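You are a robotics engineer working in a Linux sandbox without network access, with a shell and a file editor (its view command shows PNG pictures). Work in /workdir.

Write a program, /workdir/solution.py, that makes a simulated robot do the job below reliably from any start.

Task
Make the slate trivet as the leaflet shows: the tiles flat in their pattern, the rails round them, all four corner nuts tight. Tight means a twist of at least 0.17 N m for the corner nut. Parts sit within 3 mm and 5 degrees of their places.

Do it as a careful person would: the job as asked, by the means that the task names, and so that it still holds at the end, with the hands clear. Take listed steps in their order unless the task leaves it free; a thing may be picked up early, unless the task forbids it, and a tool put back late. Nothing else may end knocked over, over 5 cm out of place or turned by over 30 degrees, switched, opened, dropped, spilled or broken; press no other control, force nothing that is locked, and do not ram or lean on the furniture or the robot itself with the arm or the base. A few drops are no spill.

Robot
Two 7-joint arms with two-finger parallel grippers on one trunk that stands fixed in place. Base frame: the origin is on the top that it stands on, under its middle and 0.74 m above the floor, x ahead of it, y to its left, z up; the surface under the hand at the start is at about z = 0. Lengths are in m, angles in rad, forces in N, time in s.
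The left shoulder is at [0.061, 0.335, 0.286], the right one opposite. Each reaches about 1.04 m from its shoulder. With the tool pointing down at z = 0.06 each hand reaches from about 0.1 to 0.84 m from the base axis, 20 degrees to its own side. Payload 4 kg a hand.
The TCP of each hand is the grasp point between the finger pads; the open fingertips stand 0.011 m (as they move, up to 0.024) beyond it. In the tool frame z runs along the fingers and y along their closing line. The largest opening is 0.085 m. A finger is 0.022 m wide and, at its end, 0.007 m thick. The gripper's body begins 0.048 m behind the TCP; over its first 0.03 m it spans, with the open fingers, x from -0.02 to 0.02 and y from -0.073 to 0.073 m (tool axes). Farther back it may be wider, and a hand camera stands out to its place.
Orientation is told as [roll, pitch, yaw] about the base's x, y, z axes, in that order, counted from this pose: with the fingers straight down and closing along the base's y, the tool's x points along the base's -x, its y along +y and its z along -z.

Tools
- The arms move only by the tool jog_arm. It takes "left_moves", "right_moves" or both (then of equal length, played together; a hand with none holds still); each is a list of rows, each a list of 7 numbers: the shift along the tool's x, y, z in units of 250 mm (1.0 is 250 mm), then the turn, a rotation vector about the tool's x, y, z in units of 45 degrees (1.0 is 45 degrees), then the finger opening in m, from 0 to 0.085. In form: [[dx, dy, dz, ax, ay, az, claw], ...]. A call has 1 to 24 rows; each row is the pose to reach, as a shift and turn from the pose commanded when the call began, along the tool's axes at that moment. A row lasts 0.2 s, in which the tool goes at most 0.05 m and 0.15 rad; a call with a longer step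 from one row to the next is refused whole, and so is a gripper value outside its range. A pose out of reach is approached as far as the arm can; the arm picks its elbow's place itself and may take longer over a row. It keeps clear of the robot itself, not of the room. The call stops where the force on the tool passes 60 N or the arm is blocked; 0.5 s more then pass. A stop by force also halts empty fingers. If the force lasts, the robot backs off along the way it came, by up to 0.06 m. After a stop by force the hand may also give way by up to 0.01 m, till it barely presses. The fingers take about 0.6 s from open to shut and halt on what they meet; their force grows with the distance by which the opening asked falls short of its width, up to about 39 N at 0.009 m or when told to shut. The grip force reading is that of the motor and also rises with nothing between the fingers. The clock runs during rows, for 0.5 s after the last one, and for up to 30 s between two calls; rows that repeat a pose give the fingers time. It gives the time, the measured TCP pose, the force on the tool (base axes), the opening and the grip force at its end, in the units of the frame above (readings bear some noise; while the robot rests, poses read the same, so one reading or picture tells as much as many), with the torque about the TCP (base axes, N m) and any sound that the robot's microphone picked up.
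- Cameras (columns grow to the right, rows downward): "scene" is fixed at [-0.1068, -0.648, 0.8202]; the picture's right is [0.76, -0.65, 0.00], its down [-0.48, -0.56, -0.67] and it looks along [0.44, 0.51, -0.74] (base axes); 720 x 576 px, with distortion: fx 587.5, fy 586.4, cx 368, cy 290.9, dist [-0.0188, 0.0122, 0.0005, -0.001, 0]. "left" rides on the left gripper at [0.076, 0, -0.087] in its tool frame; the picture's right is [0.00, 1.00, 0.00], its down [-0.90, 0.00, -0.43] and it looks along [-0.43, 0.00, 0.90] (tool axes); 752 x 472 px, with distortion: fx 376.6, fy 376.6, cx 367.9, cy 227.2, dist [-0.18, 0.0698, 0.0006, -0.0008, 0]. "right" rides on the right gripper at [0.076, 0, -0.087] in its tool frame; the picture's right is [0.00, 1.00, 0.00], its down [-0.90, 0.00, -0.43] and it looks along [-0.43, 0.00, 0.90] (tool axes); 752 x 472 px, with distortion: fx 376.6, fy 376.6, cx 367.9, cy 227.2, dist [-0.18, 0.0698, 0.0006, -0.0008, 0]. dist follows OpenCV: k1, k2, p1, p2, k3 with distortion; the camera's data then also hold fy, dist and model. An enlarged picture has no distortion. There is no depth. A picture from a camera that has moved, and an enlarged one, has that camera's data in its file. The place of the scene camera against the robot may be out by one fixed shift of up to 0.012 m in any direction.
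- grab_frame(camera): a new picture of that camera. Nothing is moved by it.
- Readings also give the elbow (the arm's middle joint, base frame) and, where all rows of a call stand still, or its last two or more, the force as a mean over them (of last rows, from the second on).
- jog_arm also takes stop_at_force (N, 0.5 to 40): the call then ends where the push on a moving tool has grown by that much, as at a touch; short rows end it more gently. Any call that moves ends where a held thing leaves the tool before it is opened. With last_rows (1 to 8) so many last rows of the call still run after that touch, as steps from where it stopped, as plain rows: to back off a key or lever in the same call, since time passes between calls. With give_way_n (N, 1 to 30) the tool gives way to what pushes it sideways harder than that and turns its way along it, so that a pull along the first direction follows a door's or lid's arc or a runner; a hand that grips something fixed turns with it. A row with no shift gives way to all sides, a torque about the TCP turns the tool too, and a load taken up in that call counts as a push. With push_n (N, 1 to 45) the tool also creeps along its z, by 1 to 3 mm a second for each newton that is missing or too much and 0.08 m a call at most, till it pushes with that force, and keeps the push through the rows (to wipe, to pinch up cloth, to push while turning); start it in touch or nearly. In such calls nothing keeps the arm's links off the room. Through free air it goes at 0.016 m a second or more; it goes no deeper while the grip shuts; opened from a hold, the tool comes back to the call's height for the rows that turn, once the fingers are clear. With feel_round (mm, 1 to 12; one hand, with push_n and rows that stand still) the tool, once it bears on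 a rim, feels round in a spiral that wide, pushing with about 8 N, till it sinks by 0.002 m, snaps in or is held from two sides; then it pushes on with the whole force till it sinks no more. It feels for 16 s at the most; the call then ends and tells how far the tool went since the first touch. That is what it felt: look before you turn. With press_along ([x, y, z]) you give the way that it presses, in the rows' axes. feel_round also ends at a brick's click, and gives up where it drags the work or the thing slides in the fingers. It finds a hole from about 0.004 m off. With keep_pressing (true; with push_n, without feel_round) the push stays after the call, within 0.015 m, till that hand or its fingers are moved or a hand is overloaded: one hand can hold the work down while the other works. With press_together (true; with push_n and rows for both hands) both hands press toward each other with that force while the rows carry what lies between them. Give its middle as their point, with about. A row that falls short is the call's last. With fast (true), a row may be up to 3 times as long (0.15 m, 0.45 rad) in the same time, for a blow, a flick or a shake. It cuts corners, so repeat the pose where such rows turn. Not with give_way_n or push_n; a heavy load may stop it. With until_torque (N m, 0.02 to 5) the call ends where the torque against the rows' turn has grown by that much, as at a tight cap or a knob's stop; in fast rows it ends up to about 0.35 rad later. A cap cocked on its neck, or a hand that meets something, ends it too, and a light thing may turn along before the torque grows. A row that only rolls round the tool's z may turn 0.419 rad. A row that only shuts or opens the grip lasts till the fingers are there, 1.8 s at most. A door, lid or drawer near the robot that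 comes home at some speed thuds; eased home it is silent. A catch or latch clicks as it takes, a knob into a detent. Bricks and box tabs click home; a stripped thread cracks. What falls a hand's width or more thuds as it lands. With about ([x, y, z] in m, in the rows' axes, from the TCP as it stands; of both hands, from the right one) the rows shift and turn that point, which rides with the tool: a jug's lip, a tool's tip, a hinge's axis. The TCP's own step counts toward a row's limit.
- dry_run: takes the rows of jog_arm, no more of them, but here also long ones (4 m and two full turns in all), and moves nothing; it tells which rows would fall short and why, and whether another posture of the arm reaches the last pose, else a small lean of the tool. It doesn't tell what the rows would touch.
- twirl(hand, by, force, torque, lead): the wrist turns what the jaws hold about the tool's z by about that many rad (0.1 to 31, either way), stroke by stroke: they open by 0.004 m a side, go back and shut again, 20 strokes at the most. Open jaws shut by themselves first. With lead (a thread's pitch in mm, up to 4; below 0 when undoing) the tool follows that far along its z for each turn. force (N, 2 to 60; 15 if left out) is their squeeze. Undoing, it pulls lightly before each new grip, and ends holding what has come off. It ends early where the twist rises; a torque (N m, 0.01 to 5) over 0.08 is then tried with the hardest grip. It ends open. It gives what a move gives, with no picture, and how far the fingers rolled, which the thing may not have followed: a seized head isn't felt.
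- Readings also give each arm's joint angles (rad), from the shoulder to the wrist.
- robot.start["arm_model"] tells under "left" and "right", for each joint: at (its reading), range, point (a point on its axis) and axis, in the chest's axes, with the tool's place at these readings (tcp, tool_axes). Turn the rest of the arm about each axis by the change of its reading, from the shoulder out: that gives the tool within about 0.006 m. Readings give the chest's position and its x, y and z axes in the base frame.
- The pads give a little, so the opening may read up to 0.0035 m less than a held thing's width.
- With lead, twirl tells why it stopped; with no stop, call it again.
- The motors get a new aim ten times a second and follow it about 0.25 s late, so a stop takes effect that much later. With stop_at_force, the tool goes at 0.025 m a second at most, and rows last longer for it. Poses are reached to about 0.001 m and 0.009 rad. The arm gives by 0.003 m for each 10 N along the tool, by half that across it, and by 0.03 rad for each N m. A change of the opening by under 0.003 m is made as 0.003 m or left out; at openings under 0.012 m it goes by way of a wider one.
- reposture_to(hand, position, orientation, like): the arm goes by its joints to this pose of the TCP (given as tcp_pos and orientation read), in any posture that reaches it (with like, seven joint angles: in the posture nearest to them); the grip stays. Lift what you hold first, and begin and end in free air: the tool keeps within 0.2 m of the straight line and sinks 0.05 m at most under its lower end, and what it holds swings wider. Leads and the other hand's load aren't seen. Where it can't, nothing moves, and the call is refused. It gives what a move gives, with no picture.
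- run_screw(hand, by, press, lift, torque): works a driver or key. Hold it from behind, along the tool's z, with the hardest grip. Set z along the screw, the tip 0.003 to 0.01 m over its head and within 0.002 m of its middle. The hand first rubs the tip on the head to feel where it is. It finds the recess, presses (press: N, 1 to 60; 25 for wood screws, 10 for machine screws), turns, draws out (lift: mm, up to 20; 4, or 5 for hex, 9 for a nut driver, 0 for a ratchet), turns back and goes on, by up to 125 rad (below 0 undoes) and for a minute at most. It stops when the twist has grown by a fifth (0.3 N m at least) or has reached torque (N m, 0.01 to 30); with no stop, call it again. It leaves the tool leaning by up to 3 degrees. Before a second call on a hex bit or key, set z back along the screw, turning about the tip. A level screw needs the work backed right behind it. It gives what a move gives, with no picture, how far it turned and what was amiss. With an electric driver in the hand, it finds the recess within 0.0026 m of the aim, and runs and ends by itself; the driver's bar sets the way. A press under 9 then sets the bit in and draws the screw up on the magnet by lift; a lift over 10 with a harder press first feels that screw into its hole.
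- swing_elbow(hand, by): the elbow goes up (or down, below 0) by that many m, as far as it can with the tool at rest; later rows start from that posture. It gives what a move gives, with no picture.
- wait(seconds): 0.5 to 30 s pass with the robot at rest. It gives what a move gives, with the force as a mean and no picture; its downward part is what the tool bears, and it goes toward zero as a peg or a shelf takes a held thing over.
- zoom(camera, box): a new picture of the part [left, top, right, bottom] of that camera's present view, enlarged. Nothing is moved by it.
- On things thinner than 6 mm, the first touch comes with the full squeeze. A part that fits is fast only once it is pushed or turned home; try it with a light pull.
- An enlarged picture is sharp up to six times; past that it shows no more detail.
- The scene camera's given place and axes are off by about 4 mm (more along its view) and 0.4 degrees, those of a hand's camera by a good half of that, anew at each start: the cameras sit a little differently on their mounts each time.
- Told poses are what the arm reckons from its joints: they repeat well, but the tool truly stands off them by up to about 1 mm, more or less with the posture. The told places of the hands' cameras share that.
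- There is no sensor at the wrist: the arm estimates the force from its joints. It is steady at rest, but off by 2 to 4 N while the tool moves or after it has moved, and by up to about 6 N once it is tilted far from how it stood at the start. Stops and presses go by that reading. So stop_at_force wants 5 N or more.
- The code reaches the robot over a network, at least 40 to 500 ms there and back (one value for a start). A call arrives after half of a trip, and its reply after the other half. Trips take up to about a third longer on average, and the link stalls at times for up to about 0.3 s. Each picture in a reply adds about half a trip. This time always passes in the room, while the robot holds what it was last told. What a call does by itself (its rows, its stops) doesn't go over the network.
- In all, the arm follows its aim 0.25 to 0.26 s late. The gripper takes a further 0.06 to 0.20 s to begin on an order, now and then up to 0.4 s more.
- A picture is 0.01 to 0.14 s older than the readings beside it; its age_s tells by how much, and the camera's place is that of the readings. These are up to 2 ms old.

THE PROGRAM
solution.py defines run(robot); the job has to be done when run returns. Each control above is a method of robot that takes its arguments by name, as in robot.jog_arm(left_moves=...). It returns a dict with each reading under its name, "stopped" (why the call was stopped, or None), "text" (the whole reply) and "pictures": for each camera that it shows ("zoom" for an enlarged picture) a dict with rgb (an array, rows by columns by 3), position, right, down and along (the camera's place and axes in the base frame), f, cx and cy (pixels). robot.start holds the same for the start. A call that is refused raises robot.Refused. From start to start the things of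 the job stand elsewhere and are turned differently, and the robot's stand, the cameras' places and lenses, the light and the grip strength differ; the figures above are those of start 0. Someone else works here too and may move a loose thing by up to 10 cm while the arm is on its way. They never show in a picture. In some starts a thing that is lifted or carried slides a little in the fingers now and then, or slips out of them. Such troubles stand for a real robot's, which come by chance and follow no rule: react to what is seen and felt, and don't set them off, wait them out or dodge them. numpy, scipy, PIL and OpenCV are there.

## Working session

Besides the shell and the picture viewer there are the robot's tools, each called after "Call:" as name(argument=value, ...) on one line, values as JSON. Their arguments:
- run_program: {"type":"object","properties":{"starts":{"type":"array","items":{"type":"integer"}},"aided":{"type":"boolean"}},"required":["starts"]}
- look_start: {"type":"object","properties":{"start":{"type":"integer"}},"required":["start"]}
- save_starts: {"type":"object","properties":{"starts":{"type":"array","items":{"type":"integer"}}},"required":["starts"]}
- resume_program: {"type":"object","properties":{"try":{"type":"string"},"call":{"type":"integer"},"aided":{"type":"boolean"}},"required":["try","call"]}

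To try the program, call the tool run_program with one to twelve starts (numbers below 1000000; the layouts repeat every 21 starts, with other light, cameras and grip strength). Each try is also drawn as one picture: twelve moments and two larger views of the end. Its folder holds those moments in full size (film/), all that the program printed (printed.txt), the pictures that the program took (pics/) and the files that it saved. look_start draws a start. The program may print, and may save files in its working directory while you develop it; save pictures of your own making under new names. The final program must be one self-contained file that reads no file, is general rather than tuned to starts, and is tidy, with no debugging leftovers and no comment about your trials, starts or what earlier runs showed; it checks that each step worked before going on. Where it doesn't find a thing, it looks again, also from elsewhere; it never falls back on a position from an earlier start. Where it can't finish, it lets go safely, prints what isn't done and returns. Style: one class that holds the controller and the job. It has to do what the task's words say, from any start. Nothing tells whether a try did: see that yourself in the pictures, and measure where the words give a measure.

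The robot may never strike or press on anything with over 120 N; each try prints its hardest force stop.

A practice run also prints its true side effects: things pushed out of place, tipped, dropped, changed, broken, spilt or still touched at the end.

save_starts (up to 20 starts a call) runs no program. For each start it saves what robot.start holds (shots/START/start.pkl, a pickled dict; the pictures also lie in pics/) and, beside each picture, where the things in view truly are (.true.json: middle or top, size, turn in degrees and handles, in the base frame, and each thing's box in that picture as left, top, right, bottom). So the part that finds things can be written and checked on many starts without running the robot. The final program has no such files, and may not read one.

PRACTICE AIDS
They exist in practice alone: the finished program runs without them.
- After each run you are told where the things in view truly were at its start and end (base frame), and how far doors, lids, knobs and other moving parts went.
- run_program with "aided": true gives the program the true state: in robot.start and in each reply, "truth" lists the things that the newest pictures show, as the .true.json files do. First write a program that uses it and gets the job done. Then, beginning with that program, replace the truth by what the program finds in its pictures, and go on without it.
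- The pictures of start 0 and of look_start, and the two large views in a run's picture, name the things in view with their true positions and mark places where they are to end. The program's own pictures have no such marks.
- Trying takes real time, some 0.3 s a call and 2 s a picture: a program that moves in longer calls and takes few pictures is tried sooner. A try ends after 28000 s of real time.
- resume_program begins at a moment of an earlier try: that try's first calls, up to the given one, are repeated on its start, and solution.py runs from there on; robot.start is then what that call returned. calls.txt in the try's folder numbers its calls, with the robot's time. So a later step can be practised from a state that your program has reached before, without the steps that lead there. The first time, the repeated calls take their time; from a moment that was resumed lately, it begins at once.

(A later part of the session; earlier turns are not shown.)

```bash
cd /workdir && sed -n 720,1000p src/e_job.py
```

```text
            self.lost = part
            raise RuntimeError(f"the {part.name} isn't where it was")
        return np.abs(shortfall(part.frame, before) / np.repeat([0.012, 0.15], 3)).max() < 1

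    def pick(self, plan):
        arm, part, width = plan.arm, plan.part, KINDS[plan.part.name].width
        part.reaches += 1
        self.travel(arm, part.frame @ raised(plan.grip, LOOK_HEIGHT), width + 0.03)
        room = self.find_near(arm, part) and self.finger_room(part, plan.grip)
        if room:
            self.grasp(arm, part, plan.grip, room, 0.022)
            arm.load.relay = plan.relay

    def grasp(self, arm, part, grip, room, hover):
        """Come down on a part from this high, each finger standing this far off it, and take hold of it."""
        width, goal = KINDS[part.name].width, part.frame @ grip
        arm.claw = opening = min(WIDE_OPEN, width + 2 * room)
        self.clear_path(arm, self.line(arm.aim, goal))
        self.settle(arm, part.frame @ raised(grip, hover), room / 4, [(0, width / 2, 0), (0, -width / 2, 0)])
        if self.lower(arm, goal[2, 3], line=part.frame[:3, 2]) and self.tool(arm)[2, 3] > goal[2, 3] + 0.003:
            raise RuntimeError(f"the fingers met something on the way down to the {part.name}")
        grip = grip @ pose(*(inverse(goal) @ self.tool(arm))[:3, 3] * (1, 0, 1))
        self.set_claw(arm, 0)
        if not -0.004 < self.read(arm, "opening") - width < 0.0025:
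            if self.read(arm, "opening") < width / 3:
                self.dismiss(part)
            self.set_claw(arm, opening)
            raise RuntimeError(f"the fingers did not close on the {part.name} as they should")
        arm.load = Item(name=part.name, grip=grip, relay=False, tries=0)
        self.table_points.append(part.frame[:2, 3])
        self.forget(part)

    def load_solids(self, arm):
        return [body(arm.load.name, self.tool(arm) @ inverse(arm.load.grip))] if arm.load else []

    def match_load(self, arm, view, name):
        """Fit a kind of part to what a hand holds, which may have slid; the result's pose is that of the tool."""
        tool, model, spin = self.tool(arm), joined([(KINDS[name].shape, inverse(arm.load.grip))]), float(KINDS[name].period > 0)
        snug = (0.0015, 0.0006, 0.001, 0.002, 0.006, 0.005 * spin)
        results = [fit(view, model, tool, snug)]
        # A rail matches along its sides wherever it has slid to.
        if results[0].share < 0.88 or name.endswith("rail"):
            for reach, slid in [(0.006, 0), (0.012, 0)] + [(0.003, 0.006 * k) for k in range(-4, 5)]:
                rough = fit(view, model, tool @ pose(x=slid), (reach, 0.0007, 0.7 * reach, 0.004, 15 * reach, 0.01 * spin))
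                results.append(fit(view, model, rough.frame, snug))
        for result in results:
            result.name, result.slid = name, np.linalg.norm((result.frame - tool)[:3, 3])
        return max(results, key=lambda result: (result.support - 0.35) * result.seen - 100 * result.slid)

    def check_load(self, arm, view):
        """Measure how a held part sits in the fingers, and whether a nut is the right way up."""
        load = arm.load
        results = [self.match_load(arm, view, name) for name in (FLAT_LIES if load.name in FLAT_LIES else [load.name])]
        best = max(results, key=lambda result: result.support - 20 * result.slid)
        if best.share < 0.6:
            raise RuntimeError(f"it can't be seen how the {load.name} sits in the fingers")
        load.name, load.grip = best.name, load.grip @ inverse(best.frame) @ self.tool(arm)

    def let_go(self, arm, frame):
        self.loose.append(loose_part(arm.load.name, frame))
        arm.load = None
        self.set_claw(arm, self.read(arm, "opening") + 0.007)
        return self.loose[-1]

    def release(self, arm, frame, guesses=()):
        """Let go of a part, lift the hand and look where the part has come to lie."""
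        part = self.let_go(arm, frame)
        self.lift(arm, LOOK_HEIGHT)
        self.find_near(arm, part, guesses)

    def deliver(self, arm, due):
        """Take a held part to a seat if it is due and that can be done, or else to a free place on the table."""
        load, sort, seats = arm.load, KINDS[arm.load.name], self.free_seats(arm.load.name)
        load.tries += 1
        ways = np.array([[pose(yaw=turn) @ load.grip for turn in np.arange(0, TURN - 0.01, sort.period or TURN / 10)]])
        due = due and load.tries <= 4
        if due and load.name not in PART_NAMES:
            if sites := self.turning_sites(arm):
                return self.turn_upright(arm, sites[0])
        elif due and not load.relay:
            costs, tools = self.handling(arm, load.name, [self.board @ seat.frame for seat in seats], ways)
            costs = (costs + self.approach_cost(arm, tools))[:, 0]
            for index in np.argsort(costs, axis=None)[:np.isfinite(costs).sum()]:
                seat, turn = np.unravel_index(index, costs.shape)
                target = self.landing(seats[seat], ways[0, turn])
                if target is not None:
                    load.grip = ways[0, turn]
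                    return self.lay(arm, seats[seat], target)
        frames, onward = self.spots(load.name, seats)
        costs, tools = self.handling(arm, load.name, frames, ways)
        costs = (costs + self.approach_cost(arm, tools))[:, 0] + np.minimum(onward, 100)[:, None]
        if not np.isfinite(costs.min()):
            raise RuntimeError(f"there is no place to put the {load.name} down")
        spot, turn = np.unravel_index(costs.argmin(), costs.shape)
        load.grip = ways[0, turn]
        self.take_to_table(arm, frames[spot])
        return self.release(arm, frames[spot])

    def take_to_table(self, arm, frame):
        self.travel(arm, raised(frame @ arm.load.grip, LOOK_HEIGHT))
        view = self.look(arm)
        if arm.load.name == "upturned nut":
            with suppress(RuntimeError):
                self.check_load(arm, view)
        self.notice(view, frame[:2, 3], 0.15)
        if gaps([body(arm.load.name, frame)], self.clutter())[0] < 0.02:
            raise RuntimeError("the place on the table isn't free")
        self.set_down(arm, frame)

    def set_down(self, arm, frame):
        goal = frame @ arm.load.grip
        self.move(arm, raised(goal, 0.03))
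        if not self.lower(arm, goal[2, 3] - 0.009, 7):
            raise RuntimeError("the table isn't felt where it should be")

    def turn_upright(self, arm, site):
        """Set a nut upright by quarter turns; for each the fingers, leaning far over, take it anew from the table."""
        arm.load.grip = pose(yaw=-heading(arm.load.grip @ TOOL_DOWN)) @ arm.load.grip
        self.take_to_table(arm, site)
        while arm.load.name != "nut":
            part = self.let_go(arm, levelled(self.tool(arm) @ inverse(arm.load.grip), 0))
            turned, before, after = quarter_turn(part.name)
            self.lift(arm, 0.006)
            self.grasp(arm, part, before, 0.004, 0.006)
            arm.load.name, arm.load.grip = turned, after @ inverse(before) @ arm.load.grip
            self.lift(arm, 0.03)
            self.set_down(arm, part.frame)
        self.release(arm, levelled(self.tool(arm) @ inverse(arm.load.grip), 0))

    def lay(self, arm, seat, target):
        """Set a held part down on the board."""
        load, sort, tile = arm.load, KINDS[seat.name], seat.name.endswith("tile")
        if seat.name == "short rail" and seat.failures > 1:
            seat.failures = 0
            for other in self.laid_at_end(seat, "black tile", "grey tile"):
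                self.reopen(other)
            raise RuntimeError("the end tiles may be in the short rail's way")
        self.travel(arm, raised(self.board @ target, TRAVEL_HEIGHT + 0.002 - BOARD_HEIGHT - target[2, 3]) @ load.grip)
        view = self.look(arm)
        self.check_load(arm, view)
        if load.name != seat.name:
            raise RuntimeError("the nut in the fingers is upside down")
        self.locate_board(view, self.load_solids(arm))
        target = self.landing(seat, load.grip)
        if target is None:
            raise RuntimeError(f"there is no room to set the {seat.name} down")
        dither = self.dice.normal(size=3) * (0.0005, 0.0005, 0.003) * (load.tries > 1)
        goal = self.board @ target @ pose(dither[0], dither[1], 0, dither[2]) @ load.grip
        clear = (RAIL_HEIGHT if tile else STUD_HEIGHT) + 0.005 - target[2, 3]
        points = load_balls(seat.name, load.grip)[:, :3]
        self.settle(arm, raised(goal, clear), 0.0005 if sort.period else 0.00035, points if sort.period else [points.mean(0)])
        self.lower(arm, goal[2, 3] + sort.release - 0.002 * (seat.name == "nut"), 8 if sort.period else 6)
        if seat.name == "nut" and 0.003 < self.tool(arm)[2, 3] - goal[2, 3] - sort.release < 0.011:
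            self.jog(arm, [[0, 0, 0, 0, 0, 0, arm.claw]] * 2, push_n=8, feel_round=2)
        short = self.tool(arm)[2, 3] - goal[2, 3] - sort.release
        if short > 0.003:
            self.move(arm, raised(goal, clear))
            seat.failures, self.inspected = seat.failures + 1, False
            raise RuntimeError(f"the {seat.name} stopped {1000 * short:.0f} mm above its place")
        self.release(arm, self.board @ target, [] if tile else [raised(self.board @ target, sort.release)])

    def laid_at_end(self, seat, *names):
        """The laid parts of these kinds at the same end of the board as a seat."""
        return [other for other in self.laid_parts() if other.name in names and other.frame[0, 3] * seat.frame[0, 3] > 0]

    def reopen(self, seat):
        """Count a laid part as loose again."""
        self.loose.append(loose_part(seat.name, self.board @ seat.laid))
        seat.laid, seat.done = None, False
        return self.loose[-1]

    def look_closely(self, part):
        try:
            arm, _, lookout = self.plan_touch(part, np.zeros(3))
        except RuntimeError:
            self.dismiss(part)
            raise
        self.travel(arm, part.frame @ lookout, DRAG_OPENING)
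        return self.find_near(arm, part)

    def shove(self, arm, path, goal):
        """Go along a level path against a light load, and make up for what the arm yields."""
        self.play(arm, path)
        for _ in range(2):
            missing = shortfall(self.tool(arm), goal)[:2]
            if np.hypot(*missing) > 0.0006:
                self.move(arm, pose(*missing) @ arm.aim)

    def feel_top(self, arm, touch, force):
        """Come down on a part with the fingertips: how much higher its top is than that pose expects."""
        self.travel(arm, raised(touch, 0.01), DRAG_OPENING)
        return self.tool(arm)[2, 3] - touch[2, 3] if self.lower(arm, touch[2, 3] - 0.008 - force / 3000, force) else -np.inf

    def rub(self, arm, depth, shifts):
        """Press the fingertips on what they touch, move them by each of these shifts in turn, and lift them."""
        path = [pose(*shift) @ raised(arm.aim, -depth) for shift in np.repeat([np.zeros(3), *shifts], 2, 0)]
        self.play(arm, path + [raised(path[-1], depth + 0.01)])

    def press_home(self, part, seat):
        """Feel whether a rail has gone all the way down its studs; if not, press on its middle and rock it."""
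        home = levelled(part.frame, BOARD_HEIGHT)
        arm, touch, lookout = self.plan_touch(loose_part(part.name, home), np.zeros(3), [(0, 0)])
        along, outward = 0.0025 * home[:3, 0], 0.002 * unit(self.board[:3, :3] @ seat.frame[:3, 3])
        height = self.feel_top(arm, home @ touch, 12)
        for depth in (0.006, 0.009, 0.012, 0.012):
            if height > 0.0015:
                self.rub(arm, depth, [along, -along, outward])
                height = self.feel_top(arm, home @ touch, 12)
        if part.name == "long rail":
            # The short rails need the room that the play on the studs gives.
            self.rub(arm, 0.003, [outward])
        stuck = height > 0.0015
        part.frame, part.pressed = self.board @ levelled(inverse(self.board) @ part.frame, height if stuck else 0), True
        seat.failures += stuck
        self.play(arm, [raised(arm.aim, 0.02)] + self.line(raised(arm.aim, 0.02), part.frame @ lookout))
        self.find_near(arm, part)

    def drag(self, part, shift):
        """Slide a part by pressing the fingertips on its top."""
        arm, touch, lookout = self.plan_touch(part, shift)
        part.slides += 1
        height = self.feel_top(arm, part.frame @ touch, 6)
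        if abs(height) > 0.004:
            self.lift(arm, 0.04)
            if height < 0:
                self.dismiss(part)
            self.find_near(arm, part)
            raise RuntimeError(f"the top of the {part.name} isn't felt where it should be")
        start = raised(arm.aim, -PRESS_DEPTH)
        path = [start] + self.line(start, pose(*shift) @ start, 0.008)
        self.clear_path(arm, path)
        self.shove(arm, path, pose(*shift) @ self.tool(arm))
        before, part.frame = part.frame, pose(*shift) @ part.frame
        above = raised(arm.aim, 0.025)
        self.play(arm, [above] + self.line(above, part.frame @ lookout))
        self.find_near(arm, part, [pose(*share * shift) @ before for share in (0.75, 0.5, 0.25, 0)])

    def push_home(self, part, seat):
        """Push an end tile in by its outer side, with both fingers, so that it comes to lie square."""
        outward = self.board @ pose(yaw=np.pi * (seat.frame[0, 3] < 0))
        corners = carry(inverse(outward) @ part.frame, END.body.corners)
        x, y = np.abs(seat.frame[0, 3]), seat.frame[1, 3] * np.sign(seat.frame[0, 3])
        first = pose(corners[:, 0].max() + FINGER_HALF + 0.004, corners[:, 1].mean(), 0.004)
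        last = pose(x + END_HALF_X + FINGER_HALF - 0.0003 * min(part.slides + 1, 4), y + 0.0007 * (y > 0), 0.004)
        tips = TOOL_DOWN @ pose(z=-tip_length(PUSH_OPENING))
        options = np.array([[outward @ place @ tips for place in (first @ turn, last @ turn, pose(x, y, 0.06) @ turn @ pose(0.035))]
                            for turn in (pose(), pose(yaw=np.pi))]).swapaxes(0, 1)
        arm, index = self.easiest(self.arms, options, PUSH_OPENING)
        start, goal, lookout = options[:, index]
        part.slides += 1
        self.travel(arm, raised(start, RAIL_HEIGHT + 0.002), PUSH_OPENING)
        if self.lower(arm, start[2, 3]) and self.tool(arm)[2, 3] > start[2, 3] + 0.003:
            raise RuntimeError(f"the fingers met something on the way down beside the {part.name}")
        self.shove(arm, self.line(arm.aim, goal, 0.005), goal)
        before, part.frame = part.frame, nearest_turn(part.name, self.board @ seat.frame, part.frame)
        clear = pose(*0.004 * outward[:2, 0]) @ arm.aim
        self.play(arm, [clear, raised(clear, 0.03)] + self.line(raised(clear, 0.03), lookout))
        self.find_near(arm, part, [before])

    def misplacement(self, part, seat):
        """The shifts and turns, in board axes, that a part lacks to its seat."""
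        return shortfall(nearest_turn(part.name, inverse(self.board) @ part.frame, seat.frame), seat.frame)

    def needs_squaring(self, part, seat):
        """Whether an end tile has to be pushed home, which can be done till the short rail is laid."""
        if KINDS[part.name] is not END_KIND or self.laid_at_end(seat, "short rail") or part.slides > 4:
            return False
        jut = np.abs(carry(inverse(self.board) @ part.frame, END.body.corners)[:, 0]).max() - FIELD_X
        return not part.slides or jut > 0.00015 * part.slides - 0.0006 or abs(self.misplacement(part, seat)[5]) > 0.04

    def accept(self, part, seat, within):
        """Count a part as laid if it is this near to its seat; tells whether it is."""
        missing, local = self.misplacement(part, seat), nearest_turn(part.name, inverse(self.board) @ part.frame, seat.frame)
        if np.hypot(*missing[:2]) > within or abs(missing[5]) > 0.06 or self.needs_squaring(part, seat):
            return False
        seat.laid, seat.done = levelled(local, seat.frame[2, 3]), part.name != "nut"
        self.inspected, self.detours = False, 0
        self.forget(part)
        return True

    def bring_to_seat(self, part, seat):
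```

```bash
cd /workdir && sed -n 1000,1240p src/e_job.py
```

```text
    def bring_to_seat(self, part, seat):
        """Count a part as laid, or slide or press it toward its seat; tells whether any of that could be done."""
        missing, tile = self.misplacement(part, seat), part.name.endswith("tile")
        distance, height = np.hypot(*missing[:2]), -missing[2]
        if part.name != seat.name:
            return False
        if part.name.endswith("rail") and not part.pressed and distance < 0.004 and height < 0.01:
            self.press_home(part, seat)
            return True
        if (height > (0.004 if tile else 0.0015 + THREAD_LENGTH * (part.name == "nut")) or askew(part.frame)
                or abs(missing[5]) > (0.1 if KINDS[part.name] is END_KIND else 0.06)):
            return False
        if self.accept(part, seat, min(0.0009 + 0.0003 * part.slides, 0.0019) if tile else 0.0025):
            self.say(f"{part.name} laid, {1000 * distance:.1f} mm and {np.degrees(abs(missing[5])):.1f} degrees off")
            return True
        shift = (self.board[:3, :3] @ missing[:3]) * (1, 1, 0)
        course = body(part.name, raised(self.board @ seat.frame, 0.002))
        if not tile or part.slides > 7 or distance > 0.07:
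            return False
        if distance > 0.004 and not free_ways(course, self.clutter(part), -0.85 * shift[None])[0]:
            return False
        if self.needs_squaring(part, seat) and abs(missing[1]) < 0.002 + 0.3 * abs(missing[0]):
            self.push_home(part, seat)
        else:
            self.drag(part, shift)
        return True

    def inspect(self):
        """Look at the whole assembly from above; tiles that don't seem to be on their seats have to be seen to again."""
        view = self.look(self.overlook(0.14))
        self.locate_board(view)
        for seat in self.laid_parts():
            if seat.name.endswith("tile") and seat.rounds < 3:
                part = self.reopen(seat)
                part.slides = 3
                if not (self.spot(view, part) and self.accept(part, seat, 0.0022)):
                    self.say(f"the {seat.name} needs a closer look")
                    seat.rounds, part.distance = seat.rounds + 1, np.inf
        self.inspected = True

    def stroke_range(self, seat):
        """The arm, and the rolls between which it can turn a nut without coming near anything."""
        options, middle = [], (self.board @ seat.frame)[:3, 3] + (0, 0, NUT_COLLAR + tip_length(NUT_WIDTH))
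        for arm in self.arms:
            stations = np.tile(stations_of(arm, pose(*middle) @ TOOL_DOWN), (27, 1))
            stations[:, ROLL] = np.linspace(-2.6, 2.6, 27)
            tools = tools_at(arm, stations)
            costs = self.effort(arm, np.stack([tools, raised(tools, 0.04)]), 0.036).max(0)
            for low, high in itertools.combinations(range(27), 2):
                if 4 <= high - low <= 20:
                    cost = costs[low:high + 1].max() + 150 / (high - low) + 5 * (arm is not self.active)
                    options.append((cost, arm, stations[high], 0.2 * (high - low)))
        cost, arm, station, span = min(options, key=lambda option: option[0])
        if not np.isfinite(cost):
            raise RuntimeError("no hand can turn this nut")
        return arm, station, span

    def nut_height(self, arm, seat):
        """Look at a nut on its stud: where the stud is, and how far the nut stands above the rail."""
        view = self.look(arm)
        self.locate_board(view, [body("nut", raised(self.board @ seat.frame, rise)) for rise in (0, THREAD_LENGTH)])
        results = [fit(view, NUT, raised(self.board @ seat.frame, rise), (0.0003, 0.0003, 0.002, 0, 0, 0))
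                   for rise in (0, 0.003, 0.006, -NUT_COLLAR)]
        best = max(results, key=lambda result: result.share)
        if best.share < 0.5:
            seat.laid, self.lost = None, Item(name="nut", frame=self.board @ seat.frame)
            raise RuntimeError("the nut isn't on its stud")
        return best.frame[:3, 3], (inverse(self.board @ seat.frame) @ best.frame)[2, 3]

    def stroke(self, arm, start, span):
        """The turns along a stroke from a station, and the balls that the arm then covers."""
        turns = np.linspace(0, span, 21)
        return turns, self.sweep(arm, [tools_at(arm, start) @ pose(yaw=turn) for turn in turns])

    def twirl(self, arm, start, span, torque):
        """Turn a nut by one stroke from a station; tells how far that could go and whether the twist rose to this torque."""
        self.play(arm, tools_at(arm, np.vstack([leg(arm, self.station(arm), start), start])))
        turns, balls = self.stroke(arm, start, span)
        by = turns[np.logical_and.accumulate(self.clearance(balls, self.balls(self.other(arm))) > -0.004)].max(initial=0)
        if by < 0.6:
            arm.mishaps.append(start)
            raise RuntimeError(f"the {arm.hand} arm has no room to turn the nut")
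        stopped = self.call("twirl", hand=arm.hand, by=float(by), torque=torque, force=40, lead=1000 * THREAD_PITCH)["stopped"]
        self.reckon(arm)
        if self.read(arm, "opening") < NUT_WIDTH:
            raise RuntimeError("the fingers lost the nut")
        return by, "torque asked" in str(stopped)

    def tighten(self, seat):
        """Run a nut down its stud, then tighten it by torque."""
        arm, start, span = self.stroke_range(seat)
        tool = tools_at(arm, start)
        self.travel(arm, raised(tool, 0.04), NUT_WIDTH + 0.011)
        self.make_way(self.other(arm), self.stroke(arm, start, span)[1].reshape(-1, 4))
        tool[:2, 3] = self.nut_height(arm, seat)[0][:2]
        self.settle(arm, raised(tool, 0.02), 0.0005, [(0, 0, 0.02)])
        if self.lower(arm, tool[2, 3]) and self.tool(arm)[2, 3] > tool[2, 3] + 0.003:
            raise RuntimeError("the fingers met something on the way down to the nut")
        start, left, felt = stations_of(arm, tool), 1.5 * THREAD_LENGTH / THREAD_PITCH * TURN, False
        while left > 0 and not felt:
            by, snug = self.twirl(arm, start, span, SNUG_TORQUE)
            left -= by
            # A weak grip slips before the firm torque is reached; the snug one then confirms that the nut stands.
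            felt = snug and any(self.twirl(arm, start, 0.8, torque)[1] for torque in (FIRM_TORQUE, SNUG_TORQUE))
        self.lift(arm, 0.04)
        height = self.nut_height(arm, seat)[1]
        if not felt and height < -NUT_COLLAR / 2:
            self.reopen(seat).name, seat.rounds = "upturned nut", 0
            raise RuntimeError("the nut spins freely: it is upside down on its stud")
        seat.rounds += 1
        seat.done = (felt or seat.rounds > 1) and height < THREAD_LENGTH / 2
        if not seat.done:
            raise RuntimeError(f"the nut isn't tight yet ({1000 * height:.1f} mm above the rail)")
        self.say("nut tight" if felt else "nut as tight as the hardest grip gets it")

    # ------------------------------------------------------------ the job

    def advance(self):
        """Do the next thing that the leaflet asks for."""
        seats = next(filter(None, ([seat for seat in step if not seat.done] for step in self.steps)), [])
        name = seats[0].name if seats else None
        if self.board_in_doubt:
            return self.find_board_again()
        for arm in self.arms:
            if arm.load:
                return self.deliver(arm, family(arm.load.name) == name)
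        if self.lost:
            lost, self.lost = self.lost, None
            return self.survey([lost.name], self.odds_round(lost.frame, 0.15), 4, 0.2)
        for seat in seats:
            if seat.laid is not None:
                return self.tighten(seat)
        parts = list(filter(self.on_board, self.known(name)))
        if (name in ("short rail", None) or any(seat.failures > 1 for seat in seats)) and not parts and not self.inspected:
            return self.inspect()
        for part in parts:
            if part.distance == np.inf:
                return self.look_closely(part)
        for part, seat in sorted(itertools.product(parts, seats), key=lambda pair: np.hypot(*self.misplacement(*pair)[:2])):
            if self.bring_to_seat(part, seat):
                return None
        if not self.known(name):
            self.odds **= 0.7
            self.survey([name], self.odds, 10)
            if not self.known(name):
                raise RuntimeError(f"no {name} can be found")
        parts = parts or self.known(name)
        parts = [part for part in parts if part.name == parts[-1].name]
        plan, limit = self.plan_pick(parts, seats), 45 + 10 * self.detours
        if not plan or plan.cost > limit or plan.part.reaches > 3:
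            self.detours += 1
            plan = min(filter(None, [plan, self.plan_pick(parts, seats, True)]), key=lambda plan: plan.cost, default=None)
        if plan and plan.part.reaches < 4 and plan.cost < limit:
            return self.pick(plan)
        part = plan.part if plan else parts[self.dice.integers(len(parts))]
        part.reaches, part.pressed = 0, False
        return self.look_closely(part) and self.drag(part, self.better_place(part, seats))

    def progress(self):
        """How many parts are done, and one more once all of them have been inspected."""
        done = [seat.done for seat in self.seats]
        return sum(done) + (all(done) and self.inspected)

    def take_stock(self):
        """After a mishap: lift the hands clear, and open those that hold nothing."""
        self.call("wait", seconds=0.5)
        for arm in self.arms:
            if not arm.load and self.read(arm, "grip_force") > 5:
                self.set_claw(arm, self.read(arm, "opening") + 0.008)
            rise = TRAVEL_HEIGHT - lowest(self.balls(arm))
            if rise > 0.005:
                self.lift(arm, rise)
            self.straighten(arm, 0.55 if arm.load else 0.35)

    def persist(self, action, finished=lambda: True, most_setbacks=24):
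        """Repeat an action till it has got somewhere, taking stock after each mishap."""
        self.setbacks, shaken = 0, False
        for _ in range(120):
            try:
                if shaken:
                    shaken = False
                    self.take_stock()
                action()
                if finished():
                    return
            except self.troubles as mishap:
                self.say(mishap)
                self.setbacks, shaken = self.setbacks + 1, True
                if self.setbacks > most_setbacks:
                    break
        raise RuntimeError("too much has gone wrong with this step")

    def prepare(self):
        """Calibrate the cameras, make sure of the leaflet's place and find the parts."""
        views = {}

        def next_camera():
            if self.board_in_doubt:
                self.find_board_again()
            arm = next(arm for arm in self.arms if arm.hand not in views)
            views[arm.hand] = self.calibrate(arm)

        self.persist(next_camera, lambda: len(views) == len(self.arms))
        leaflet, support = fit_together(sum(views.values(), []), PAGE, self.leaflet, (0.005, 0.002, 0.004, 0.008, 0.02, 0.01),
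                                        PAGE_MOUNTING)
        self.leaflet = leaflet if support > 40 else self.leaflet
        self.furniture = furniture(self.leaflet, self.wall, self.shoulders)
        self.odds = self.odds_round(self.board, 0.55)
        self.persist(lambda: self.survey(PART_NAMES, self.odds, 8))

    def finish(self):
        """Leave the hands empty and clear of the work."""
        self.take_stock()
        for arm in self.arms:
            if arm.load:
                self.deliver(arm, False)
            if lowest(self.balls(arm)) < 0.12:
                self.lift(arm, 0.07)

    def work(self):
        try:
            self.find_room()
            self.prepare()
            while (reached := self.progress()) <= len(self.seats):
                self.persist(self.advance, lambda: self.progress() > reached)
        except self.troubles as reason:
            self.say(f"giving up: {reason}")
        try:
            self.finish()
        except self.troubles as reason:
            self.say(f"the hands could not be cleared: {reason}")
        undone = [seat.name for seat in self.seats if not seat.done]
        self.say(f"not done: {', '.join(undone)}" if undone else "the trivet is finished")


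def run(robot):
    TrivetMaker(robot).work()
```

```bash
cd /workdir && cat src/a_head.py
```

```text
"""Assemble the slate trivet of the leaflet with two arms and their hand cameras."""
import itertools
from contextlib import suppress
from types import SimpleNamespace as Item

import cv2
import numpy as np
from scipy import ndimage
from scipy.linalg import eigvalsh
from scipy.optimize import least_squares, linprog
from scipy.spatial import Delaunay
from scipy.spatial.distance import cdist
from scipy.spatial.transform import Rotation

HANDS = ("left", "right")
TURN = 2 * np.pi

# The kit (m). Board axes: x along its length, origin in the middle of its top.
BOARD_LENGTH, BOARD_WIDTH, BOARD_HEIGHT, SLAB_HEIGHT = 0.276, 0.192, 0.020, 0.0163
FIELD_X, FIELD_Y = 0.112, 0.070
STUD_X, STUD_Y, STUD_HEIGHT, STUD_RADIUS = 0.125, 0.083, 0.029, 0.003
TILE_HEIGHT, TILE_INSET = 0.012, 0.0007
RAIL_WIDTH, RAIL_HEIGHT, LAP_LENGTH, HOLE_RADIUS = 0.026, 0.016, 0.0265, 0.0037
NUT_RADIUS, NUT_HEAD, NUT_COLLAR, COLLAR_RADIUS, BORE_RADIUS = 0.0127, 0.010, 0.004, 0.0075, 0.0033
NUT_HEIGHT, NUT_WIDTH, THREAD_LENGTH, THREAD_PITCH = NUT_HEAD + NUT_COLLAR, 0.024, 0.006, 0.001
BEVEL = 0.00015
PAGE_WIDTH, PAGE_HEIGHT, PAGE_LEAN, STAND_DEPTH = 0.420, 0.306, 0.51, 0.2
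SHELF_DEPTH, SHELF_HEIGHT = 0.185, 0.63
PAGE_DRAWINGS = list(itertools.product((-0.134, 0, 0.134), (0.046, 0.131, 0.218)))

# The robot (m, rad).
WIDE_OPEN, DRAG_OPENING, PUSH_OPENING, FINGER_HALF, HAND_LENGTH = 0.085, 0.014, 0.03, 0.011, 0.310
ROW_SHIFT, ROW_TURN, MOST_ROWS = 0.04, 0.13, 24
ROW_UNITS = np.repeat([0.25, np.pi / 4], 3)
TOOL_DOWN = np.diag([-1.0, 1.0, -1.0, 1.0])
TRAVEL_HEIGHT, TURNING_TILT = 0.062, 1.0


# ---------------------------------------------------------------- poses

def pose(x=0.0, y=0.0, z=0.0, yaw=0.0):
    c, s = np.cos(yaw), np.sin(yaw)
    return np.array([[c, -s, 0, x], [s, c, 0, y], [0, 0, 1, z], [0, 0, 0, 1.0]])


def screw(six):
    """The pose with this shift and rotation vector."""
    out = np.eye(4)
    out[:3, :3] = Rotation.from_rotvec(six[3:]).as_matrix()
    out[:3, 3] = six[:3]
    return out


def unscrew(frame):
    return np.r_[frame[:3, 3], Rotation.from_matrix(frame[:3, :3]).as_rotvec()]


def inverse(frame):
    out = np.eye(4)
    out[:3, :3] = frame[:3, :3].T
    out[:3, 3] = -frame[:3, :3].T @ frame[:3, 3]
    return out


def carry(frame, points):
    return np.asarray(points) @ frame[:3, :3].T + frame[:3, 3]


def heading(frame):
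    return np.arctan2(frame[1, 0], frame[0, 0])


def wrap(angle, period=TURN):
    return (angle + period / 2) % period - period / 2


def unit(vectors):
    return vectors / np.maximum(np.linalg.norm(vectors, axis=-1, keepdims=True), 1e-12)


def levelled(frame, z=None):
    return pose(frame[0, 3], frame[1, 3], frame[2, 3] if z is None else z, heading(frame))


def raised(frame, by):
    return pose(z=by) @ frame


def askew(frame):
    return frame[2, 2] < np.cos(0.06)


def tilted(angle):
    """A tool that points down, tipped about its closing line toward its camera's side."""
    return TOOL_DOWN @ screw([0, 0, 0, 0, angle, 0])


# ---------------------------------------------------------------- shapes

EDGE, LINE, RIM = range(3)
UP, DOWN = np.array([0, 0, 1.0]), np.array([0, 0, -1.0])
QUARTER_TURN = screw([0, 0, 0, 0, -np.pi / 2, 0])


def rectangle(x0, x1, y0, y1):
    return np.array([[x0, y0], [x1, y0], [x1, y1], [x0, y1]], float)


def circle(x, y, radius, corners):
    angles = np.arange(corners) * TURN / corners
    return np.c_[x + radius * np.cos(angles), y + radius * np.sin(angles)]


def prism(outline, bottom, top):
    """A convex solid over a counter-clockwise outline, with its bounding planes."""
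    along = unit(np.roll(outline, -1, 0) - outline)
    outward = np.c_[along[:, 1], -along[:, 0], np.zeros(len(along))]
    normals = np.vstack([outward, [0, 0, 1], [0, 0, -1]])
    offsets = np.r_[(outward[:, :2] * outline).sum(1), top, -bottom]
    corners = np.vstack([np.c_[outline, np.full(len(outline), z)] for z in (bottom, top)])
    return Item(outline=outline, bottom=bottom, top=top, normals=normals, offsets=offsets, corners=corners)


def placed(solid, frame):
    normals = solid.normals @ frame[:3, :3].T
    return Item(normals=normals, offsets=solid.offsets + normals @ frame[:3, 3], corners=carry(frame, solid.corners))


def outside(solid, points):
    """How far points are outside a convex solid at least (below 0 inside)."""
    return (points @ solid.normals.T - solid.offsets).max(-1)


def hides(solid, points, eye, grow=0.0):
    """Which lines of sight from the points to the eye pass through the solid."""
    near = points @ solid.normals.T - solid.offsets - grow
    far = solid.normals @ eye - solid.offsets - grow
    crossing = near / np.where(np.abs(near - far) < 1e-12, 1e-12, near - far)
    enter = np.where((near > 0) & (far <= 0), crossing, 0).max(1)
    leave = np.where((near <= 0) & (far > 0), crossing, 1).min(1)
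    return (enter < leave) & ~((near > 0) & (far > 0)).any(1)


def gaps(solids, others, shifts=np.zeros((1, 3))):
    """The least gap between solids and others for each shift (below 0 if they overlap); headroom counts fourfold."""
    least, reach = np.full(len(shifts), 0.05), np.abs(shifts).max() * 1.5 + 0.05
    for solid, other in itertools.product(solids, others):
        normals = np.vstack([other.normals, -solid.normals])
        normals = normals * np.where(np.abs(normals[:, 2:]) > 0.99, 4, 1)
        apart = (solid.corners @ normals.T).min(0) - (other.corners @ normals.T).max(0)
        if apart.max() < reach:
            least = np.minimum(least, (apart + shifts @ normals.T).max(1))
    return least


def free_ways(solid, others, shifts):
    """Along which shifts a solid slides without running into others."""
    free = np.ones(len(shifts), bool)
    for other in others:
        allowed = min(0.0, gaps([solid], [other])[0]) - 0.0002
        for share in (0.03, 0.1, 0.2, 0.35, 0.5, 0.65, 0.8, 1.0):
            free &= gaps([solid], [other], share * shifts) > allowed
    return free


def level_grid(reach, step):
    steps = np.arange(-round(reach / step), round(reach / step) + 1) * step
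    return np.dstack(np.meshgrid(steps, steps, [0.0])).reshape(-1, 3)


def strokes(a, b, spacing, face, other, role, trim=0.0012):
    """Short pieces of the edge a-b between two faces: middle, direction, half length, normals, role."""
    a, b = np.array([a, b], float) - BEVEL * (face + other) * (role == EDGE)
    length = np.linalg.norm(b - a)
    trim = min(trim, 0.15 * length)
    count = max(1, int(round((length - 2 * trim) / spacing)))
    half = (length - 2 * trim) / count / 2
    along = (b - a) / length
    return [np.r_[a + along * (trim + (2 * k + 1) * half), along, half, face, other, role] for k in range(count)]


def shape(solids, spacing, extra=(), uprights=True, plain=False):
    """Solids together with the pieces of their edges that lie on the outside; a plain shape has one even colour."""
    rows = []
    for solid in solids:
        count = len(solid.outline)
        own = []
        for k in range(count):
            a, b, side = solid.outline[k], solid.outline[(k + 1) % count], solid.normals[k]
            own += strokes([*a, solid.top], [*b, solid.top], spacing, UP, side, EDGE)
            own += strokes([*a, solid.bottom], [*b, solid.bottom], spacing, DOWN, side, EDGE)
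            if uprights:
                own += strokes([*b, solid.bottom], [*b, solid.top], 0.02, solid.normals[(k + 1) % count], side, EDGE)
        rows += [row for row in own if all(outside(other, row[:3]) > 2 * BEVEL for other in solids if other is not solid)]
    widest = max(solids, key=lambda solid: np.ptp(solid.outline[:, 0]))
    return Item(solids=solids, edges=np.array(rows + list(extra)), outline=widest.outline, top=solids[-1].top,
                body=prism(widest.outline, solids[0].bottom, solids[-1].top), plain=plain)


def joined(pieces):
    """One model out of several, each given with its pose."""
    edges, solids = [], []
    for model, frame in pieces:
        rows = model.edges.copy()
        rows[:, :3] = carry(frame, rows[:, :3])
        for first in (3, 7, 10):
            rows[:, first:first + 3] = rows[:, first:first + 3] @ frame[:3, :3].T
        edges.append(rows)
        solids += [placed(solid, frame) for solid in model.solids]
    return Item(edges=np.vstack(edges), solids=solids, plain=False)


def rim(x, y, z, radius):
    ring = circle(x, y, radius / np.cos(np.pi / 12), 12)
    return [row for a, b in zip(ring, np.roll(ring, -1, 0)) for row in strokes([*a, z], [*b, z], 1, UP, UP, RIM, 0.0003)]


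def rail_shape(length, lap_on_top):
    half, side, middle = length / 2, RAIL_WIDTH / 2, length / 2 - LAP_LENGTH
    low, high = (0, RAIL_HEIGHT / 2), (RAIL_HEIGHT / 2, RAIL_HEIGHT)
    whole, inner = rectangle(-half, half, -side, side), rectangle(-middle, middle, -side, side)
    solids = [prism(inner if lap_on_top else whole, *low), prism(whole if lap_on_top else inner, *high)]
    top = RAIL_HEIGHT if lap_on_top else RAIL_HEIGHT / 2
    return shape(solids, 0.007, rim(half - side, 0, top, HOLE_RADIUS) + rim(side - half, 0, top, HOLE_RADIUS))


def nut_shape(bottom):
    """A nut's head at this height, with the mouth of its bore: on the head, or on the collar of an upturned one."""
    head = prism(circle(0, 0, NUT_RADIUS, 24), bottom, bottom + NUT_HEAD)
    return shape([head], 1, rim(0, 0, NUT_HEIGHT, BORE_RADIUS), uprights=False)


def tipped_nut_shape():
    """A nut that stands on its rim, its collar toward -x."""
    half = NUT_HEAD / 2
    collar, head = prism(circle(0, 0, COLLAR_RADIUS, 12), half, half + NUT_COLLAR), prism(circle(0, 0, NUT_RADIUS, 24), -half, half)
    nut = joined([(shape([head, collar], 1), pose(z=NUT_RADIUS) @ QUARTER_TURN)])
    model = shape([prism(rectangle(-half - NUT_COLLAR, half, -NUT_RADIUS, NUT_RADIUS), 0, 1.5 * NUT_RADIUS)], 1)
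    model.edges, model.solids = nut.edges, [prism(rectangle(-half, half, -half, half), 0, BEVEL)] + nut.solids
    return model


def board_shape():
    a, h = FIELD_Y, FIELD_Y / 2
    lines = [((a, 0), (h, h)), ((h, h), (0, a)), ((0, a), (-h, h)), ((-h, h), (-a, 0)), ((0, 0), (h, h)),
             ((0, 0), (-h, h)), ((a, 0), (a, a)), ((a, 0), (a, -a)), ((a, 0), (FIELD_X, 0))]
    marks = [row for sign in (1, -1) for p, q in np.array(lines) * sign
             for row in strokes([*p, 0], [*q, 0], 0.007, UP, UP, LINE, 0.004)]
    slab = prism(rectangle(-BOARD_LENGTH / 2, BOARD_LENGTH / 2, -BOARD_WIDTH / 2, BOARD_WIDTH / 2), -SLAB_HEIGHT, 0)
    return shape([slab], 0.010, marks)


def page_shape():
    xs, ys = np.linspace(-0.201, 0.201, 4), np.linspace(0.007, 0.2735, 4)
    lines = [((x, ys[0]), (x, ys[-1])) for x in xs] + [((xs[0], y), (xs[-1], y)) for y in ys]
    rows = [row for p, q in lines for row in strokes([*p, 0], [*q, 0], 0.02, UP, UP, LINE)]
    return Item(edges=np.array(rows), solids=[], plain=False)


SQUARE_HALF = FIELD_Y / np.sqrt(8) - TILE_INSET
END_HALF_X, END_HALF_Y = (FIELD_X - FIELD_Y) / 2 - TILE_INSET, FIELD_Y / 2 - TILE_INSET
CORNER_LEG, CORNER_CLIP = FIELD_Y - TILE_INSET * (2 + np.sqrt(2)), 0.004
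CORNER_MIDDLE = CORNER_LEG / 3
CORNER_OUTLINE = np.array([[CORNER_CLIP, 0], [CORNER_LEG - CORNER_CLIP, 0], [CORNER_LEG - CORNER_CLIP, CORNER_CLIP],
                           [CORNER_CLIP, CORNER_LEG - CORNER_CLIP], [0, CORNER_LEG - CORNER_CLIP],
                           [0, CORNER_CLIP]]) - CORNER_MIDDLE
SQUARE, END, CORNER = (shape([prism(outline, 0, TILE_HEIGHT)], 0.006, plain=True) for outline in (
    rectangle(-SQUARE_HALF, SQUARE_HALF, -SQUARE_HALF, SQUARE_HALF),
    rectangle(-END_HALF_X, END_HALF_X, -END_HALF_Y, END_HALF_Y), CORNER_OUTLINE))
NUT, BOARD, PAGE = nut_shape(NUT_COLLAR), board_shape(), page_shape()
STUDS = [prism(circle(x, y, STUD_RADIUS, 8), 0, STUD_HEIGHT) for x in (STUD_X, -STUD_X) for y in (STUD_Y, -STUD_Y)]
PAGE_MOUNTING = screw([0, 0, 0.003, np.pi / 2 - PAGE_LEAN, 0, 0])
PAGE_TOP = PAGE_HEIGHT * PAGE_MOUNTING[1:3, 1]
LEAFLET = placed(prism(np.array([[0, 0], [STAND_DEPTH, 0], PAGE_TOP + (0.004, 0), PAGE_TOP]),
                       -PAGE_WIDTH / 2, PAGE_WIDTH / 2), np.eye(4)[[2, 0, 1, 3]])
WALL = prism(rectangle(-3, 3, 0, 1), -1, 3)


def kind(model, period, width, grips, tips=0.002, tilt=0.5, release=0.0005, touches=((0, 0),)):
    """A kind of part.

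    period: the turn after which it looks the same (0 for a round one); width: the opening that holds it;
    grips: x, y and yaw of the fingers on it; tips: their height over its bottom; tilt: how far the tool may lean
    when it lays the part; release: how high over its seat it is let go; touches: where fingertips can drag it.
    """
    return Item(shape=model, period=period, width=width, grips=grips, tips=tips, tilt=tilt, release=release,
                touches=touches)


# A rail is held so that the camera looks down on the hole at one end.
CORNER_GRIP = (CORNER_LEG + CORNER_CLIP) / 4 - CORNER_MIDDLE
SQUARE_KIND = kind(SQUARE, np.pi / 2, 2 * SQUARE_HALF, [(0, 0, 0)])
END_KIND = kind(END, np.pi, 2 * END_HALF_X, [(0, 0, np.pi / 2)])
KINDS = {
    "long rail": kind(rail_shape(BOARD_LENGTH, False), np.pi, RAIL_WIDTH, [(-0.06, 0, 0)], 0.005, 0.25, 0.002,
                      [(0, 0), (0.09, 0), (-0.09, 0)]),
    "short rail": kind(rail_shape(BOARD_WIDTH, True), np.pi, RAIL_WIDTH, [(-0.01, 0, 0)], 0.008, 0.0, 0.0055,
                       [(0, 0), (0.06, 0), (-0.06, 0)]),
    "orange tile": SQUARE_KIND,
    "green tile": SQUARE_KIND,
    "beige tile": kind(CORNER, TURN, (CORNER_LEG - CORNER_CLIP) / np.sqrt(2),
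                       [(CORNER_GRIP, CORNER_GRIP, yaw) for yaw in (0.75 * np.pi, -0.25 * np.pi)],
                       touches=[(-0.0025, -0.0025)]),
    "grey tile": END_KIND,
    "black tile": END_KIND,
    "nut": kind(NUT, 0.0, NUT_WIDTH, [(0, 0, 0)], tilt=0.0, release=THREAD_LENGTH),
    "upturned nut": kind(nut_shape(0), 0.0, NUT_WIDTH, [(0, 0, 0)], tilt=0.0),
    "tipped nut": kind(tipped_nut_shape(), TURN, NUT_WIDTH, [(0, 0, 0)], 0.004, 0.0),
}
# A nut that has fallen may lie in any of these ways, a quarter turn apart; each with the height of its head's middle.
NUT_LIES = {"upturned nut": NUT_HEAD / 2, "tipped nut": NUT_RADIUS, "nut": NUT_COLLAR + NUT_HEAD / 2}


def family(name):
    return "nut" if name in NUT_LIES else name


def leaflet_steps():
    """The leaflet's steps in their order, each with the seats of its parts in board axes.

    A seat keeps where its part was laid, how often that was seen to since, and how often laying it has failed.
    """
    corner, half = FIELD_Y - TILE_INSET - CORNER_MIDDLE, FIELD_Y / 2
    # End tiles keep clear of the short rails, and the first of a pair goes against the long rail to leave room.
    end, snug = (FIELD_X + FIELD_Y) / 2 - 0.0005, half + 0.001
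    steps = [[("long rail", pose(0, STUD_Y))],
             [("orange tile", pose(0, half, 0, np.pi / 4))],
             [("green tile", pose(half, 0, 0, np.pi / 4))],
             [("beige tile", pose(corner, corner, 0, np.pi)), ("beige tile", pose(corner, -corner, 0, np.pi / 2))],
             [("black tile", pose(end, snug))],
             [("grey tile", pose(end, -half))],
             [("short rail", pose(STUD_X, 0, 0, np.pi / 2))],
             [("nut", pose(STUD_X, y, RAIL_HEIGHT)) for y in (STUD_Y, -STUD_Y)]]
    return [[Item(name=name, frame=pose(yaw=turn) @ frame, laid=None, done=False, rounds=0, failures=0)
             for turn in (0, np.pi) for name, frame in step] for step in steps]


def loose_part(name, frame):
    """A part that lies about, how far away it was last seen from, and how often it has been slid or reached for."""
    return Item(name=name, frame=frame, distance=np.inf, slides=0, reaches=0, pressed=False)


def body(name, frame):
    return placed(KINDS[name].shape.body, frame)


def resting(name, frame, solids, margin):
    """How a part at this place comes to rest on the table and on solids; its underside counts wider by the margin."""
    underside = KINDS[name].shape.solids[0]
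    points = level_grid(np.abs(underside.outline).max() + 0.004, 0.002)
    points = points[outside(prism(underside.outline, -1, 1), points) < margin]
    feet, heights = carry(levelled(frame, 0), points), np.zeros(len(points))
    for solid in solids:
        upward = solid.normals[:, 2] > 0.1
        tops = ((solid.offsets[upward] - feet @ solid.normals[upward].T) / solid.normals[upward, 2]).min(1)
        heights = np.maximum(heights, tops * (outside(solid, feet + np.outer(tops, UP)) < 1e-6))
    along, across, z = linprog(UP, -points - UP, -heights, bounds=(None, None)).x
    return levelled(frame, z) @ screw([0, 0, 0, np.arctan(across), -np.arctan(along), 0])


def nearest_turn(name, frame, reference):
    """Of a part's poses that look the same, the one that is turned most like the reference."""
    period, turn = KINDS[name].period, heading(inverse(frame) @ reference)
    return frame @ pose(yaw=turn - wrap(turn, period) if period else turn)


def ways_to_hold(name, most_tilt):
    """Tool poses in a part's axes: one row for each way to hold it, with all its turns that look the same."""
    sort = KINDS[name]
    turns = np.arange(0, TURN - 0.01, sort.period or TURN / 10)
    return np.array([[pose(yaw=turn) @ pose(x, y, sort.tips, yaw)
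                      @ pose(-FINGER_HALF * np.sin(tilt), 0, FINGER_HALF * abs(np.sin(tilt)))
                      @ tilted(tilt) @ pose(z=-tip_length(sort.width)) for turn in turns]
                     for x, y, yaw in sort.grips for tilt in (0, 0.25, -0.25, 0.5, -0.5, 0.8, -0.8)
                     if abs(tilt) <= most_tilt])


def quarter_turn(name):
    """How a nut lies after a quarter turn, and the tool's poses in its axes before and after, the fingers clear of the table."""
    lies = list(NUT_LIES)
    turned = lies[lies.index(name) + 1]
    before, after = NUT_LIES[name], NUT_LIES[turned]
    x, z = 0.0015 + FINGER_HALF * np.array([np.cos(TURNING_TILT), np.sin(TURNING_TILT)]) - (after, before)
    tool = pose(x, 0, z) @ tilted(TURNING_TILT) @ pose(z=-tip_length(NUT_WIDTH))
    return turned, pose(z=before) @ tool, pose(z=after) @ QUARTER_TURN @ tool


def tip_length(opening):
    """How far the fingertips stand beyond the TCP: they swing on links."""
    return 0.0243 - 0.0574 * (1 - np.sqrt(1 - (opening / 0.1148 - 0.1) ** 2))


def finger_solids(tool, opening):
    """Pad and holder of each finger."""
    tip, solids = tip_length(opening), []
    for sign in (1, -1):
        for half, inner, outer, front in ((FINGER_HALF, 0, 0.007, tip), (0.0072, 0.007, 0.0132, tip - 0.006)):
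            y0, y1 = sorted((sign * (opening / 2 + inner), sign * (opening / 2 + outer)))
            solids.append(placed(prism(rectangle(-half, half, y0, y1), tip - 0.038, front), tool))
    return solids
```

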